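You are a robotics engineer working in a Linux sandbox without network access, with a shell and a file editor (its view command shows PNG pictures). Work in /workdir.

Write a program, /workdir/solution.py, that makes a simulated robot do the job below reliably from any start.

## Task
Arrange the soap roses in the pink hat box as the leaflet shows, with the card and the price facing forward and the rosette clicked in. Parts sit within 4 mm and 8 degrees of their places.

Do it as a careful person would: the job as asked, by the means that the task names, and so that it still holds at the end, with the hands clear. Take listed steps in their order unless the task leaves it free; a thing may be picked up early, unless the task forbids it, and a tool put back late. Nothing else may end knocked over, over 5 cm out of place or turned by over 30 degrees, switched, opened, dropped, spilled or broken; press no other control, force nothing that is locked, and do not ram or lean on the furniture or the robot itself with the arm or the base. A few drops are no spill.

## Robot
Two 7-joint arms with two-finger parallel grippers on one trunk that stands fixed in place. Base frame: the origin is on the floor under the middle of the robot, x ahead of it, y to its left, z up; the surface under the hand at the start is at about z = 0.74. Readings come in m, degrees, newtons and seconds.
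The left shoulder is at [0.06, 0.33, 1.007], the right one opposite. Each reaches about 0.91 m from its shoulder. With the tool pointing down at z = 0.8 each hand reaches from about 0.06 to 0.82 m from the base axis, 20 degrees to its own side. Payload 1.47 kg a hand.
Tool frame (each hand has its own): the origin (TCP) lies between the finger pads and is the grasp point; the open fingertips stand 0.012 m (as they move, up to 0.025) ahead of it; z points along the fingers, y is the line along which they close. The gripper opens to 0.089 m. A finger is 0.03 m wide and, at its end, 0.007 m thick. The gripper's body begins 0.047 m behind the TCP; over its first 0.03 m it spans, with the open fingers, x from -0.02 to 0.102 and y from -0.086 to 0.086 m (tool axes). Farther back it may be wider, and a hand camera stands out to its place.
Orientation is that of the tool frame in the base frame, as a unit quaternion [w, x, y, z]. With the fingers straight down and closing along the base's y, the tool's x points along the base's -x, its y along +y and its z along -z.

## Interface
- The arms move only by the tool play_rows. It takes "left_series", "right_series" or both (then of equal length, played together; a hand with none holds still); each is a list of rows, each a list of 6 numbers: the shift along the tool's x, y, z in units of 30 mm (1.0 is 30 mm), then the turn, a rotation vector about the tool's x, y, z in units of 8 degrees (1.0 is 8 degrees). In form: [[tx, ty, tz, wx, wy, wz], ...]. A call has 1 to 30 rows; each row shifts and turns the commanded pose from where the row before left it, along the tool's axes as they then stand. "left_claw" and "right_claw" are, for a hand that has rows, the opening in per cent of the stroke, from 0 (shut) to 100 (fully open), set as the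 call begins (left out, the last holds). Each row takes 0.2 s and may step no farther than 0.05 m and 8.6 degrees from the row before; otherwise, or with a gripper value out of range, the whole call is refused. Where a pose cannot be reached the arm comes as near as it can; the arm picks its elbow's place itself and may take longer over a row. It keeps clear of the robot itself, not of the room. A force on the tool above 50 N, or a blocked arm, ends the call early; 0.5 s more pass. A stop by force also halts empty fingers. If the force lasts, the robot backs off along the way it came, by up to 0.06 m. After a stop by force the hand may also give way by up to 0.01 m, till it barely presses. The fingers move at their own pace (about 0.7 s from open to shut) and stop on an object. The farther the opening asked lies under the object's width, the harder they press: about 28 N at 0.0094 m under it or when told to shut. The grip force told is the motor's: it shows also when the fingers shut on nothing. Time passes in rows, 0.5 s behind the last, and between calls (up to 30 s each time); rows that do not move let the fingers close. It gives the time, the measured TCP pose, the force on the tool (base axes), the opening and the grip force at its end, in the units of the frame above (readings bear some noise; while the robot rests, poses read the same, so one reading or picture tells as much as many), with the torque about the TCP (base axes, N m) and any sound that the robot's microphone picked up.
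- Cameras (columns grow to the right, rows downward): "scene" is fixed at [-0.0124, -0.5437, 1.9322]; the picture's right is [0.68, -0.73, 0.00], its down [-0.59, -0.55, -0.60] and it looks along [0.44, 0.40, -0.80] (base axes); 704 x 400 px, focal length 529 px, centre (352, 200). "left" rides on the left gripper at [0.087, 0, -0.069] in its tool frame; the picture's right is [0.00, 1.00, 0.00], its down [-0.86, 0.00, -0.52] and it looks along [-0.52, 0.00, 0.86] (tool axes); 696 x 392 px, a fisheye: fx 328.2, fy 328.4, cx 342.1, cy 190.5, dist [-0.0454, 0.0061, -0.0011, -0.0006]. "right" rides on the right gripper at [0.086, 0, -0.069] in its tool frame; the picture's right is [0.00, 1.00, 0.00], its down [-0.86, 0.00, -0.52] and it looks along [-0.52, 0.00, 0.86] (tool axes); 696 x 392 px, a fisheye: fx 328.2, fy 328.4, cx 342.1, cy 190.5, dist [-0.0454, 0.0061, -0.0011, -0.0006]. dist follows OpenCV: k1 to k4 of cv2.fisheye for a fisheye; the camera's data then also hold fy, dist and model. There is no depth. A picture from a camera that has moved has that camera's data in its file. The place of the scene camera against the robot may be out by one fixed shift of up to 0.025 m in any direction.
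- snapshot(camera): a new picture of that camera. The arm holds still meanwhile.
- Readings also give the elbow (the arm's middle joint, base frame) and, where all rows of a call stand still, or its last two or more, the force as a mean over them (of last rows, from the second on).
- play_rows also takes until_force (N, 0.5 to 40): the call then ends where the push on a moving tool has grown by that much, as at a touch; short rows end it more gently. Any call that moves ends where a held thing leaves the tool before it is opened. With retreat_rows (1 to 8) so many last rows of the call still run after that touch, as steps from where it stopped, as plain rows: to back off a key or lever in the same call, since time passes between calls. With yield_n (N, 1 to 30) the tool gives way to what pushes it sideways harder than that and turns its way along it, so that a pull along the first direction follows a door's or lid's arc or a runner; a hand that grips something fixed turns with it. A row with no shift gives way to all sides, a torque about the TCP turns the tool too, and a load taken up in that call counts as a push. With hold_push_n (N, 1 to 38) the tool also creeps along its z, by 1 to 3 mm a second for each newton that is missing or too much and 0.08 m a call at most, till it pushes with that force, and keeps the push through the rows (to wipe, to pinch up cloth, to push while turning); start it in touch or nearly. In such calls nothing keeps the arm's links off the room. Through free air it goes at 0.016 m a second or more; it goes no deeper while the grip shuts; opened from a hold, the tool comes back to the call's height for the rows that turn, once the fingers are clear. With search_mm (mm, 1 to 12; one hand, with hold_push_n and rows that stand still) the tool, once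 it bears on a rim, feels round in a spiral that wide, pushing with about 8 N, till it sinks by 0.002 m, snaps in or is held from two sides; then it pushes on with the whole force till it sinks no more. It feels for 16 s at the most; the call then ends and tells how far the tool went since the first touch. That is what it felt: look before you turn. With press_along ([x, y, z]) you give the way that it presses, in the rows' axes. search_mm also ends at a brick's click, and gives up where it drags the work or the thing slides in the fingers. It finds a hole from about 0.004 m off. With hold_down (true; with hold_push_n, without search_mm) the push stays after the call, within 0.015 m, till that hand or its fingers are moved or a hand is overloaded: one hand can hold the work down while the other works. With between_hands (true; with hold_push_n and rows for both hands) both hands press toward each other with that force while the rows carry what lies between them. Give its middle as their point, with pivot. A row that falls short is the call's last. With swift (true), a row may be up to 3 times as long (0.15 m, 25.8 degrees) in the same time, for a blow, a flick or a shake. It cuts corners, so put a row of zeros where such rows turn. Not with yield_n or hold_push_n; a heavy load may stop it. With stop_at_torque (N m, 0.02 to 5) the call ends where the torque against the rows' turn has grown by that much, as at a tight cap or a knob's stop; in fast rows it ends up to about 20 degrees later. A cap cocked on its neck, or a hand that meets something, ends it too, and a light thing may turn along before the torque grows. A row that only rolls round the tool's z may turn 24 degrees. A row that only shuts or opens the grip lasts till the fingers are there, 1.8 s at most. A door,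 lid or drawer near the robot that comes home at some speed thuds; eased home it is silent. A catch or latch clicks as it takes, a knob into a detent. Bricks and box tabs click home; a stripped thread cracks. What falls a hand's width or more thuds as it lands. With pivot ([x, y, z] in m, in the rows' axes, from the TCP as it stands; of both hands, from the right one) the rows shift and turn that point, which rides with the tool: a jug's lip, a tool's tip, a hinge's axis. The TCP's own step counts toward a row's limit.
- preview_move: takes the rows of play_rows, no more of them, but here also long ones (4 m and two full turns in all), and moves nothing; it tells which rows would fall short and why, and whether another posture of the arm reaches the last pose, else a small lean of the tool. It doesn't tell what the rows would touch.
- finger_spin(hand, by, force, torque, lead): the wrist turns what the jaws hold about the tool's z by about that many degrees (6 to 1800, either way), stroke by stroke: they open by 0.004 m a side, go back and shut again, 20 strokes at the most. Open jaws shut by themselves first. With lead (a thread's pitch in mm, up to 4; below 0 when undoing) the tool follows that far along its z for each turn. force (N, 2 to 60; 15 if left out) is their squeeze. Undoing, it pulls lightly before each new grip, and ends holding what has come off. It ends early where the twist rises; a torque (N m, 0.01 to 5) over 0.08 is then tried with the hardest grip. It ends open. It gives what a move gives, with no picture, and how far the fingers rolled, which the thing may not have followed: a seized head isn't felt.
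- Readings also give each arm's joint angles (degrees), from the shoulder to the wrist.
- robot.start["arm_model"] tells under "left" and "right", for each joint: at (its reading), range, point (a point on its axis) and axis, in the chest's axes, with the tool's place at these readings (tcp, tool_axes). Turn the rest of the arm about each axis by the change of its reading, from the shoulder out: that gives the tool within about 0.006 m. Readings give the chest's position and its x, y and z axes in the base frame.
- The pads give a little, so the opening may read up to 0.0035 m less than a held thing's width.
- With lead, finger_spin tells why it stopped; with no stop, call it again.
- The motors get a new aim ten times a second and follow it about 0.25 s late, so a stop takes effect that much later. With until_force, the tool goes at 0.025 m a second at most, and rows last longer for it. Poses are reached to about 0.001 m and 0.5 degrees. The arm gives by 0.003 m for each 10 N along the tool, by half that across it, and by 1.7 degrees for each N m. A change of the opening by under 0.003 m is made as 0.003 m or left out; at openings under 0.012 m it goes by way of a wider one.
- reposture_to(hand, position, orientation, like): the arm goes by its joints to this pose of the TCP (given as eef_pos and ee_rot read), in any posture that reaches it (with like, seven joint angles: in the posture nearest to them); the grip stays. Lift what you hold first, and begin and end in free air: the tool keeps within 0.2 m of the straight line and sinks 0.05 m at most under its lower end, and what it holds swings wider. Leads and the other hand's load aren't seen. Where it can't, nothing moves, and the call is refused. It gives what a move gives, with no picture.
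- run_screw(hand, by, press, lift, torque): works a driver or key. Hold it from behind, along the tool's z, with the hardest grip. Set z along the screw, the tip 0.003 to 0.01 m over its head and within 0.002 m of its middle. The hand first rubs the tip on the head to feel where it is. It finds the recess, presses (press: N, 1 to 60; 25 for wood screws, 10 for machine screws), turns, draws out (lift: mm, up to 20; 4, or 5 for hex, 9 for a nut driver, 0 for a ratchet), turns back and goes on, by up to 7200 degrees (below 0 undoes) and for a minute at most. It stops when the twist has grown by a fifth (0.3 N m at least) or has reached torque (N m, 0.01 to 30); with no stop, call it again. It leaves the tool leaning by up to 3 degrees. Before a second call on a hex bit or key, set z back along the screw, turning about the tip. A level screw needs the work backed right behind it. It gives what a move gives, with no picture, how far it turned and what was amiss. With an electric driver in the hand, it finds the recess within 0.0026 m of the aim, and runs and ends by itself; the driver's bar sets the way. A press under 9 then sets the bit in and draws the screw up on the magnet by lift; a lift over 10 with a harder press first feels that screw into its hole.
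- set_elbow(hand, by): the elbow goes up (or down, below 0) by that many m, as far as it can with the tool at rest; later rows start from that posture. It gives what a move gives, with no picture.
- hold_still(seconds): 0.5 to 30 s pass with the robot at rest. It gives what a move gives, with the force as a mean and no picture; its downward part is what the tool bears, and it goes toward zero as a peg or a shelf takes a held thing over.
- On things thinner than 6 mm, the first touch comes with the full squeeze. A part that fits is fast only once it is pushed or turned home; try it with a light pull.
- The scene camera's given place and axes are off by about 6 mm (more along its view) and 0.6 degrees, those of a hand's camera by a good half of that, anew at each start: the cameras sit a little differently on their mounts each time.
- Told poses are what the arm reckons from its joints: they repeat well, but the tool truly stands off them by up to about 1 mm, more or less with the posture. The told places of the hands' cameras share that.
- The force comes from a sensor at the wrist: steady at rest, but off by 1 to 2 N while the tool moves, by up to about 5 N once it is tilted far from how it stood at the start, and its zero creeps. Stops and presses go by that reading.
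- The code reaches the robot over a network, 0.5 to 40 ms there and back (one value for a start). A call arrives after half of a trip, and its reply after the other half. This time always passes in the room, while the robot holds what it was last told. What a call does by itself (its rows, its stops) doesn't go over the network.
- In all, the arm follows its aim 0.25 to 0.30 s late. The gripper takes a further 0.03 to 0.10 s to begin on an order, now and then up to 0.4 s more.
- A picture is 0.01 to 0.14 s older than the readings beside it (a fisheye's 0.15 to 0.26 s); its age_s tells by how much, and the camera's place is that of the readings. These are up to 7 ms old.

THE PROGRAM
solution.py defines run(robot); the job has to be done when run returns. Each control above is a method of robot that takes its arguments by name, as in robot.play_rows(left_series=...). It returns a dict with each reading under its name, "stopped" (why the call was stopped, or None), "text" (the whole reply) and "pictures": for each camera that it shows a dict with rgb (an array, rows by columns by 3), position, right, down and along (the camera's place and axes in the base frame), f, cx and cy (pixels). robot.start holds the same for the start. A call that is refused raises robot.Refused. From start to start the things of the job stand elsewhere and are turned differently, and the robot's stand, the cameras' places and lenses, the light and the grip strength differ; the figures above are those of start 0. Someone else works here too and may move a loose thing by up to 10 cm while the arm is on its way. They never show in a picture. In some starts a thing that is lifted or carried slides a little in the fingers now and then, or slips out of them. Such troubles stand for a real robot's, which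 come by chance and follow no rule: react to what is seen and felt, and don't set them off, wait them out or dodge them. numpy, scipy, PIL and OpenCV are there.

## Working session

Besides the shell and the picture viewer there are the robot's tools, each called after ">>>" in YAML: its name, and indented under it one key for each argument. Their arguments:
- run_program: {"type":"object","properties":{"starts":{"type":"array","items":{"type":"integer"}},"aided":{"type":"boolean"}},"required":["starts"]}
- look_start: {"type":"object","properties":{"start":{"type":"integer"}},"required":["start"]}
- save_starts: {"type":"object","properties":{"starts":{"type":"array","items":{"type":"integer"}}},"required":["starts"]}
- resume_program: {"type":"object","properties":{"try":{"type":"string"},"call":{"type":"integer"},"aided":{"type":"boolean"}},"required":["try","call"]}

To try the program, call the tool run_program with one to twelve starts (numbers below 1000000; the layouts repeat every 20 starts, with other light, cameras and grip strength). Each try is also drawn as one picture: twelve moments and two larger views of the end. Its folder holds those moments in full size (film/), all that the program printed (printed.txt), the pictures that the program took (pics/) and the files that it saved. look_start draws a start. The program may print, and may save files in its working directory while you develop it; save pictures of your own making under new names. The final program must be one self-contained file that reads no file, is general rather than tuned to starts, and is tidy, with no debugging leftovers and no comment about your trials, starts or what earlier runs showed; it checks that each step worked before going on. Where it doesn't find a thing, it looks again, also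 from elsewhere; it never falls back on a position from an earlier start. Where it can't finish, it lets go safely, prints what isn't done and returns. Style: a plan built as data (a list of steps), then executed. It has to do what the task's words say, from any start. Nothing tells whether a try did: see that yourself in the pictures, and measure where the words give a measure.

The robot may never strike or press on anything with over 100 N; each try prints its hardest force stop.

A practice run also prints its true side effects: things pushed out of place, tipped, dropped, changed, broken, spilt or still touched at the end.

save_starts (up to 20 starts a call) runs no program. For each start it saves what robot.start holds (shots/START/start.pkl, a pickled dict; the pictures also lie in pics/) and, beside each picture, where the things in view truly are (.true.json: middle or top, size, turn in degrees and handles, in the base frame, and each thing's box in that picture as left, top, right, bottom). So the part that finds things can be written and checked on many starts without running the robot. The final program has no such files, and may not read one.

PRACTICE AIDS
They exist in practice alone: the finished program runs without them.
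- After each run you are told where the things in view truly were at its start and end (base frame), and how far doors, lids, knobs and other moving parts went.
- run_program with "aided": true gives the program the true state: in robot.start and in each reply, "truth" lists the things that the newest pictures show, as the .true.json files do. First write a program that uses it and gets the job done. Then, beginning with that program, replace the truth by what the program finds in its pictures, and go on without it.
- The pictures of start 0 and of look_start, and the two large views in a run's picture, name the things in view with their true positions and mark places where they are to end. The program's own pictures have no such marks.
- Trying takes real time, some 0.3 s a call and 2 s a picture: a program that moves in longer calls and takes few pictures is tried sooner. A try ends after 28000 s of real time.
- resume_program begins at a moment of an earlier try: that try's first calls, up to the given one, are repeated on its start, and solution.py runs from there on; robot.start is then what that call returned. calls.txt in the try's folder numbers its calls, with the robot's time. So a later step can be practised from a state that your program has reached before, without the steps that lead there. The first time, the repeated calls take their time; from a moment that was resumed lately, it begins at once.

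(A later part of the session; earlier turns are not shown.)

```bash
cd /workdir; ls; wc -l src/*.py; free -m
```

```text
a.txt
b.txt
ba.py
cal.pkl
dbg1.py
dbg2.py
dbg3.py
dbg4.py
dev
dv.py
ed.py
fake.py
lg.sh
mk.py
mont.py
pics
runs
shots
solution.py
src
src_v23
start0
t1.py
t10.py
t11.py
t12.py
t2.py
t3.py
t4.py
t5.py
t6.py
t7.py
t8.py
t9.py
tools.py
tr.py
v
x005.pkl
  168 src/10_geo.py
   33 src/15_const.py
  121 src/17_things.py
  127 src/20_pic.py
   96 src/25_fit.py
  171 src/30_find.py
  115 src/32_loose.py
   51 src/40_scene.py
  322 src/50_arm.py
  115 src/60_grips.py
  552 src/70_job.py
   64 src/90_plan.py
 1935 total
               total        used        free      shared  buff/cache   available
Mem:            3984         322        3699          13         172        3661
Swap:              0           0           0
```

```bash
cd /workdir; cat src/10_geo.py src/15_const.py src/17_things.py src/20_pic.py
```

```text
import itertools
from collections import Counter
from contextlib import contextmanager, suppress
from dataclasses import dataclass, replace
from functools import cache, cached_property

import cv2
import numpy as np
from numpy.linalg import inv as inverse
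from scipy import ndimage
from scipy.optimize import least_squares
from scipy.spatial.distance import cdist
from scipy.spatial.transform import Rotation

X, Y, Z = np.eye(3)


# ---------------------------------------------------------------- geometry

def norm(v):
    return np.linalg.norm(v, axis=-1)


def unit(v):
    v = np.asarray(v, float)
    return v / (norm(v)[..., None] + 1e-12)


def heading(degrees):
    a = np.radians(degrees)
    return np.stack([np.cos(a), np.sin(a), np.zeros_like(a)], -1)


def azimuth(v):
    return np.degrees(np.arctan2(v[..., 1], v[..., 0]))


def wrap(degrees, period=360):
    return (degrees + period / 2) % period - period / 2


def angle(a, b):
    return np.degrees(np.arccos(np.clip((unit(a) * unit(b)).sum(-1), -1, 1)))


def turn(axis, degrees):
    return Rotation.from_rotvec(unit(axis) * np.radians(degrees)).as_matrix()


def axes(z, x):
    """The rotation with this z axis whose x axis is nearest to the given one."""
    z = unit(z)
    x = unit(x - z * (z @ x))
    return np.column_stack([x, np.cross(z, x), z])


def frame(p=(0, 0, 0), R=np.eye(3)):
    T = np.eye(4)
    T[:3, :3], T[:3, 3] = R, p
    return T


def carry(T, points):
    """Points given in the frame T (or in each of many frames), in the outer frame."""
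    points = np.asarray(points, float)
    if T.ndim == 2:
        return points @ T[:3, :3].T + T[:3, 3]
    return points @ np.swapaxes(T[:, :3, :3], 1, 2) + T[:, None, :3, 3]


def shifted(T, by):
    T = T.copy()
    T[..., :3, 3] += by
    return T


def nudged(T, x):
    """T shifted by x[:3] and turned by the rotation vector x[3:], both in its own axes."""
    return T @ frame(x[:3], Rotation.from_rotvec(x[3:6]).as_matrix())


def apart(A, B):
    """The angle in degrees between two frames, or between each of many."""
    return np.degrees(np.arccos(np.clip(((A[..., :3, :3] * B[..., :3, :3]).sum((-1, -2)) - 1) / 2, -1, 1)))


def spins(count):
    return np.array([frame(R=turn(Z, 360 * k / count)) for k in range(count)])


def ring(radius, count, z=0.0, first=0.0):
    return radius * heading(first + np.arange(count) * 360 / count) + z * Z


def sphere(count):
    """Directions spread evenly all round."""
    z = np.linspace(-1, 1, count + 2)[1:-1]
    return np.sqrt(1 - z ** 2)[:, None] * heading(137.508 * np.arange(count)) + z[:, None] * Z


def grid(*ranges):
    return np.array(list(itertools.product(*ranges)), float)


class Kinematics:
    """Forward and inverse kinematics of one arm, for many poses at once."""

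    def __init__(self, model, chest):
        self.at = np.radians(model['at'])
        self.low, self.high = np.radians(model['range']).T + np.radians([[8], [-8]])
        self.low[3], self.high[3] = np.radians([24, 150])
        self.points = np.array(model['point']) + chest
        self.axes = unit(model['axis'])
        self.cross = np.array([np.cross(np.eye(3), a) for a in self.axes])
        tool_axes = Rotation.from_matrix(np.array(model['tool_axes']).T).as_matrix()
        self.tool = frame(np.array(model['tcp']) + chest, tool_axes)
        self.shoulder = self.points[0]

    def forward(self, q):
        """The tool's poses, the joints' axes and a point on each of them."""
        n = len(q)
        T = np.tile(np.eye(4), (n, 1, 1))
        R, t = T[:, :3, :3], T[:, :3, 3]
        directions, points = np.empty((n, 7, 3)), np.empty((n, 7, 3))
        for j, K in enumerate(self.cross):
            directions[:, j], points[:, j] = R @ self.axes[j], R @ self.points[j] + t
            a = (q[:, j] - self.at[j])[:, None, None]
            R = R @ (np.eye(3) + np.sin(a) * K + (1 - np.cos(a)) * (K @ K))
            t = points[:, j] - R @ self.points[j]
        T[:, :3, :3], T[:, :3, 3] = R, t
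        return T @ self.tool, directions, points

    def follow(self, poses, q, swing=None, steps=20):
        """Joint angles for the poses, reached from q, and which of them are reached."""
        for step in range(steps):
            T, directions, points = self.forward(q)
            spin = Rotation.from_matrix(poses[:, :3, :3] @ np.swapaxes(T[:, :3, :3], 1, 2))
            error = np.c_[poses[:, :3, 3] - T[:, :3, 3], 0.25 * spin.as_rotvec()]
            J = np.concatenate([np.cross(directions, T[:, None, :3, 3] - points), 0.25 * directions], 2)
            pull = np.zeros_like(q)
            if swing is not None and step < steps - 10:
                pull[:, 2] = 0.5 * (swing - q[:, 2])
            ease = np.where((q <= self.low) | (q >= self.high), 0.05, 1.0) * [1, 1, 0.5, 1, 1, 1, 1]
            Jw = J * ease[:, :, None]
            rest = error - np.einsum('nji,nj->ni', J, pull)
            move = Jw @ np.linalg.solve(np.swapaxes(J, 1, 2) @ Jw + 2e-5 * np.eye(6), rest[:, :, None])
            move = move[:, :, 0] + pull
            move /= np.maximum(1, np.abs(move).max(1, keepdims=True) / 0.4)
            q = np.clip(q + move, self.low, self.high)
        return q, norm(error) < 0.001

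    def solve(self, poses):
        """Joint angles for the poses, with the elbow as high as may be, and which are reached."""
        poses = np.asarray(poses).reshape(-1, 4, 4)
        best, done = np.zeros((len(poses), 7)), np.zeros(len(poses), bool)
        wrist = poses[:, :3, 3] - 0.25 * poses[:, :3, 2] - self.shoulder
        for swing in np.radians([0, 35, -35]):
            todo = np.flatnonzero(~done & (norm(wrist) < 0.76))
            if not len(todo):
                break
            q = np.tile(np.radians([0.0, 10, 0, 95, 0, 85, 0]), (len(todo), 1))
            q[:, 0] = -np.sign(self.shoulder[1]) * np.radians(azimuth(wrist[todo]))
            T, directions, _ = self.forward(q)
            E = np.swapaxes(T[:, :3, :3], 1, 2) @ poses[todo, :3, :3]
            twist = np.arctan2(E[:, 1, 0] - E[:, 0, 1], E[:, 0, 0] + E[:, 1, 1])
            q[:, 6] = twist * np.sign((directions[:, 6] * T[:, :3, 2]).sum(1))
            best[todo], done[todo] = self.follow(poses[todo], q, swing, 32)
        return best, done
# ---------------------------------------------------------------- the things' measures (m)

TABLE, RACKS = 0.74, 0.034

# The box's frame: origin in the middle of the foam's top, x to the box's front, z up.
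FOAM = TABLE + 0.070
BOX_RADIUS, RIM = 0.0985, 0.012
OUTER_HOLES = ring(0.0775, 10)
KEY_TOP = 0.010
SOCKET = np.array([0.1048, -0.0397, 0.006])
POCKET = np.array([0.1000, 0.0467, 0.006])

# The riser's frame: origin in the middle of its top, x to one of its holes.
RISER_RADIUS, RISER_HEIGHT, TUBE = 0.0515, 0.028, 0.030
INNER_HOLES = ring(0.037, 5)

STROKE = 0.089
CAMERA = frame([0.0865, 0, -0.069], axes([-0.517, 0, 0.856], Y))


def reach(width):
    """How far the fingertips stand ahead of the TCP at this opening."""
    return np.sqrt(0.055 ** 2 - (width / 2 - 0.009) ** 2) - 0.030


def finger_blocks(width):
    """Both fingers as blocks in the tool frame, each given by its ranges in x, y and z."""
    pad, tip = width / 2, reach(width)
    one = [[(-0.016, 0.016), (pad, pad + 0.007), (tip - 0.012, tip)],
           [(-0.016, 0.016), (pad, pad + 0.013), (tip - 0.043, tip - 0.012)],
           [(-0.011, 0.011), (pad, pad + 0.027), (tip - 0.058, tip - 0.040)],
           [(-0.009, 0.009), (0.01, max(pad + 0.045, 0.07)), (-0.062, tip - 0.055)]]
    return one + [[x, (-y[1], -y[0]), z] for x, y, z in one]
# ---------------------------------------------------------------- the things' shapes
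# A loose thing's z axis points to the end that goes into its place, its x axis out of its face.

def lathe(*profile):
    """The corners of a convex body round the z axis, from its radii and their heights."""
    return np.concatenate([ring(radius, 12, z) for radius, z in profile])


@dataclass
class Coat:
    """Convex bodies of one colour. Pixels of the hiding colours tell nothing about them."""
    colour: str
    bodies: list
    weight: float = 1.0
    hiding: tuple = ()


@dataclass
class Solid:
    """A block with these half sizes; with two of them, a cylinder's radius and half height."""
    pose: np.ndarray
    half: tuple

    def distance(self, points):
        p = np.abs((points - self.pose[:3, 3]) @ self.pose[:3, :3])
        if len(self.half) == 2:
            p = np.stack([np.hypot(p[..., 0], p[..., 1]), p[..., 2]], -1)
        p = p - self.half
        return norm(np.maximum(p, 0)) + np.minimum(p.max(-1), 0)

    def balls(self, pose):
        """Spheres that fill it, in the frame in which its thing has this pose."""
        half = np.r_[self.half[0], self.half][-3:]
        radius = max(half.min(), 0.005)
        filling = balls(radius, *[np.linspace(-1, 1, int(np.ceil(h / radius))) * max(h - radius, 0) for h in half])
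        return carry_balls(pose @ self.pose, filling)


def rod(radius, low, high):
    return Solid(frame((low + high) / 2 * Z), (radius, (high - low) / 2))


def block(*ranges):
    return Solid(frame(np.mean(ranges, 1)), tuple(np.ptp(ranges, axis=1) / 2))


def balls(radius, *ranges):
    """Spheres on a grid, each a row of x, y, z and radius."""
    return grid(*ranges, [radius])


def carry_balls(T, spheres):
    return np.c_[carry(T, spheres[:, :3]), spheres[:, 3]]


STEM = [lathe((0.0025, 0.0), (0.0025, 0.0395), (0.0012, 0.041)), lathe((0.0026, 0.002), (0.0055, -0.004))]
HEAD = [lathe((0.008, -0.008), (0.0165, -0.014), (0.0195, -0.023), (0.0185, -0.034), (0.013, -0.040))]
POST = [grid([-0.0027, 0.014], [-0.0045, 0.0045], [-0.005, 0.005]), lathe((0.003, 0.005), (0.003, 0.0205), (0.0014, 0.0225))]
SATIN = [lathe((0.016, 0.0125), (0.0246, 0.019), (0.0246, 0.0255), (0.013, 0.032))[:, ::-1] - 0.0055 * Z]
CARD = [grid([-0.001, 0.001], [-0.028, 0.028], [-0.019, 0.019])]
PRICE = [grid([-0.0008, 0.0008], [-0.021, 0.021], [-0.014, 0.028])]
TAB = [grid([-0.0008, 0.0008], [-0.015, 0.015], [0.028, 0.058])]

SOLIDS = {
    'box': [rod(BOX_RADIUS + 0.002, TABLE - FOAM, RIM), block((0.095, 0.114), (-0.05, -0.03), (-0.022, 0.006)),
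            block((0.088, 0.106), (0.027, 0.066), (-0.022, 0.006))],
    'riser': [rod(RISER_RADIUS, -RISER_HEIGHT, 0), rod(0.008, 0, TUBE)],
    'rose': [rod(0.02, -0.039, -0.008), rod(0.003, -0.008, 0.041)],
    'rosette': [Solid(frame([0.023, 0, -0.0055], axes(X, Z)), (0.024, 0.008)), block((-0.003, 0.015), (-0.005, 0.005), (-0.005, 0.022))],
    'price': [block((-0.001, 0.001), (-0.021, 0.021), (-0.014, 0.058))],
    'card': [block((-0.001, 0.001), (-0.028, 0.028), (-0.019, 0.019)), rod(0.002, 0.019, 0.097)],
}

# The two wooden boards that the parts come on: their holes as seen from above, and their bodies.
PLATE = block((-0.131, 0.131), (-0.1, 0.1), (0, 0.008))
RACK_ROWS, RACK_HOLES = 0.0673 * np.array([1.5, 0.5, -0.5, -1.5]), 0.0673 * np.array([-1, 0, 1])
RACK_BARS = [block((x - 0.0155, x + 0.0155), (-0.093, 0.093), (0, RACKS)) for x in RACK_ROWS]
HOLDERS = np.array([[0.030, -0.065, 0], [-0.035, -0.062, 0], [-0.094, -0.061, 0]])
BOARDS = [(grid(RACK_ROWS, RACK_HOLES, [0]), [PLATE, *RACK_BARS]),
          (np.r_[grid(RACK_ROWS[:1], RACK_HOLES, [0]), HOLDERS],
           [PLATE, RACK_BARS[0], *[Solid(frame(at + RACKS / 2 * Z), (0.009, y, RACKS / 2)) for at, y in zip(HOLDERS, (0.009, 0.02, 0.009))]])]


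@dataclass(eq=False)
class Thing:
    kind: str
    pose: np.ndarray
    colour: str = ''
    score: float = 0.0
    place: object = None
    retries: int = 0
    held: str = ''

    @property
    def at(self):
        return self.pose[:3, 3]

    @property
    def upright(self):
        return self.kind == 'riser' or self.pose[2, 2] < -0.9

    @property
    def name(self):
        return f'{self.colour} {self.kind}'.strip()

    @property
    def solids(self):
        return [Solid(self.pose @ solid.pose, solid.half) for solid in SOLIDS[self.kind]]

    @property
    def coats(self):
        if self.kind == 'rose' and self.held == 'head':
            return [Coat('stem', STEM)]
        if self.kind == 'rose' and (self.held or self.upright):
            return [Coat(self.colour, HEAD, 0.15)]
        if self.kind == 'rose':
            return [Coat('stem', STEM, 1.0, (self.colour,)), Coat(self.colour, HEAD, 0.25, ('stem',))]
        if self.kind == 'rosette':
            bodies = [body * [1, 0.7 if self.held else 1, 1] for body in POST + SATIN]
            return [Coat('satin' if self.held else 'post', bodies[:2]), Coat('satin', bodies, 0.6)]
        return [Coat('white', CARD if self.kind == 'card' else PRICE + TAB if self.held else PRICE, hiding=('satin',))]
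# ---------------------------------------------------------------- pictures

def ramp(x, low, high):
    """0 at low, 1 at high, straight in between."""
    return np.clip((x - low) / (high - low), 0, 1)


def band(x, low, high, soft):
    return ramp(x, low - soft, low + soft) * ramp(x, high + soft, high - soft)


# Each takes a pixel's brightness, red and blue (logarithms, the wood's being 0) and gives 0 to 1.
COLOURS = {
    'wood': lambda l, r, b: band(r + 0.5 * b + 0.08 * l, -0.06, 0.15, 0.02) * band(b, -0.3, 0.15, 0.02) * ramp(l, -1.7, -1.4),
    'green': lambda l, r, b: ramp(-r - 0.5 * np.maximum(b, 0), 0.12, 0.42) * ramp(b, 0.3, 0.2),
    'stem': lambda l, r, b: ramp(-r, 0.12, 0.42) * ramp(-b, 0.01, 0.11),
    'foam': lambda l, r, b: ramp(-r, 0.3, 0.45) * band(b, -0.1, 0.2, 0.04),
    'cream': lambda l, r, b: ramp(0.4 * b - r - 0.11 * l, 0.1, 0.16) * band(r, -0.33, 0.04, 0.03) * band(b, -0.1, 0.4, 0.04),
    'pink': lambda l, r, b: ramp(b, 0.2, 0.45) * ramp(r, 0.1, 0.3) * ramp(r - b, 0.45, 0.2),
    'red': lambda l, r, b: ramp(r, 0.35, 0.7) * ramp(r - b, 0.2, 0.45) * ramp(b, 0.0, 0.15),
    'satin': lambda l, r, b: ramp(b, 0.15, 0.4) * ramp(r + b, 0.35, 0.75),
    'paper': lambda l, r, b: ramp(b, 0.08, 0.2) * ramp(r - b, 0.5, 0.3) * ramp(l, -1.3, -1.0),
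    'white': lambda l, r, b: ramp(b - r, 0.07, 0.16) * ramp(r + b, 0.34, 0.24) * ramp(r + b, -0.16, -0.08) * ramp(l, -1.3, -1.0),
    'hole': lambda l, r, b: ramp(cv2.morphologyEx(l, cv2.MORPH_BLACKHAT, disc(7)), 0.25, 0.7) * ramp(r, -0.2, -0.1),
    'dark': lambda l, r, b: ramp(l, -0.95, -1.25) * ramp(r + 0.11 * l, 0, -0.06),
    'box': lambda l, r, b: band(r, -0.07, 0.3, 0.05) * band(b, 0.2, 0.48, 0.05),
}


class Camera:
    """What is learnt about a hand's camera: how it sits on its mount, how far its arm's readings are off, how it shows the wood."""

    def __init__(self):
        self.offset, self.shift = np.eye(4), np.zeros(3)
        self.wood = None


class Picture:
    """A fisheye picture with its place, and maps of how well each pixel fits the job's colours."""

    def __init__(self, data, camera, opening):
        self.rgb, self.camera, self.opening = data['rgb'], camera, opening
        self.maps = {}
        told = np.column_stack([data['right'], data['down'], data['along']])
        self.told = frame(data['position'], Rotation.from_matrix(told).as_matrix())
        self.focal, self.centre = np.array([data['f'], data['fy']]), np.array([data['cx'], data['cy']])
        self.lens = np.r_[data['dist'][::-1], 1]
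        self.size = np.array(self.rgb.shape[1::-1])

    @property
    def pose(self):
        return shifted(self.told, self.camera.shift) @ self.camera.offset

    @property
    def eye(self):
        return self.pose[:3, 3]

    def project(self, points, pose=None):
        pose = self.pose if pose is None else pose
        v = (points - pose[:3, 3]) @ pose[:3, :3]
        r = np.hypot(v[..., 0], v[..., 1]) + 1e-12
        theta = np.minimum(np.arctan2(r, v[..., 2]), 1.6)
        return v[..., :2] * (theta * np.polyval(self.lens, theta ** 2) / r)[..., None] * self.focal + self.centre

    def rays(self, pixels):
        xy = (np.asarray(pixels, float) - self.centre) / self.focal
        r = theta = norm(xy) + 1e-12
        for _ in range(6):
            theta = r / np.polyval(self.lens, np.minimum(theta, 1.6) ** 2)
        v = np.concatenate([xy * (np.sin(theta) / r)[..., None], np.cos(theta)[..., None]], -1)
        return v @ self.pose[:3, :3].T

    def on_level(self, pixels, z):
        rays = self.rays(pixels)
        return self.eye + rays * ((z - self.eye[2]) / np.minimum(rays[..., 2], -1e-3))[..., None]

    def read(self, image, points):
        """The image's values where the points show; 0 outside of it."""
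        pixels = self.project(points).astype(np.float32).reshape(-1, 2)
        count = len(pixels)
        if not count:
            return np.zeros(points.shape[:-1] + image.shape[2:])
        pixels = np.resize(pixels, (-(-count // 500), 500, 2))
        values = cv2.remap(image, pixels, None, cv2.INTER_LINEAR)
        return values.reshape(-1, *image.shape[2:])[:count].reshape(*points.shape[:-1], *image.shape[2:])

    @cached_property
    def raw_tones(self):
        """Per pixel the logarithms of brightness, red over green and blue over green."""
        r, g, b = np.log(cv2.GaussianBlur(self.rgb.astype(np.float32), (0, 0), 0.8) + 6).transpose(2, 0, 1)
        return np.dstack([np.maximum(np.maximum(r, g), b), r - g, b - g])

    @cached_property
    def tones(self):
        return self.raw_tones - self.camera.wood

    @cached_property
    def seen(self):
        """1 where the pixel shows the room, 0 at the own fingers and the picture's edges."""
        seen = np.zeros(self.rgb.shape[:2], np.float32)
        cv2.circle(seen, tuple(self.centre.astype(int).tolist()), 325, 1.0, -1)
        seen[:3], seen[-32:] = 0, 0
        for block in finger_blocks(self.opening):
            corners = self.project(grid(*block), CAMERA @ self.camera.offset)
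            cv2.fillConvexPoly(seen, cv2.convexHull(corners.astype(np.int32)), 0.0)
        return cv2.erode(seen, np.ones((11, 11)))

    @cached_property
    def bare(self):
        """1 where nothing but wood shows."""
        return cv2.GaussianBlur(self.map('wood'), (0, 0), 1.2)

    def map(self, colour):
        if colour not in self.maps:
            self.maps[colour] = (COLOURS[colour](*self.tones.transpose(2, 0, 1)) * self.seen).astype(np.float32)
        return self.maps[colour]


def learn_wood(camera, pictures):
    """Takes the commonest colour on the table as the camera's reference."""
    table = grid(np.arange(0.25, 0.75, 0.01), np.arange(-0.45, 0.55, 0.01), [TABLE])
    tones = np.concatenate([p.read(p.raw_tones, table) for p in pictures])
    tones = tones[tones[:, 0] > np.log(60)]
    wood = np.median(tones, 0)
    for _ in range(4):
        wood = np.median(tones[norm(tones[:, 1:] - wood[1:]) < 0.12], 0)
    camera.wood = wood.astype(np.float32)
```

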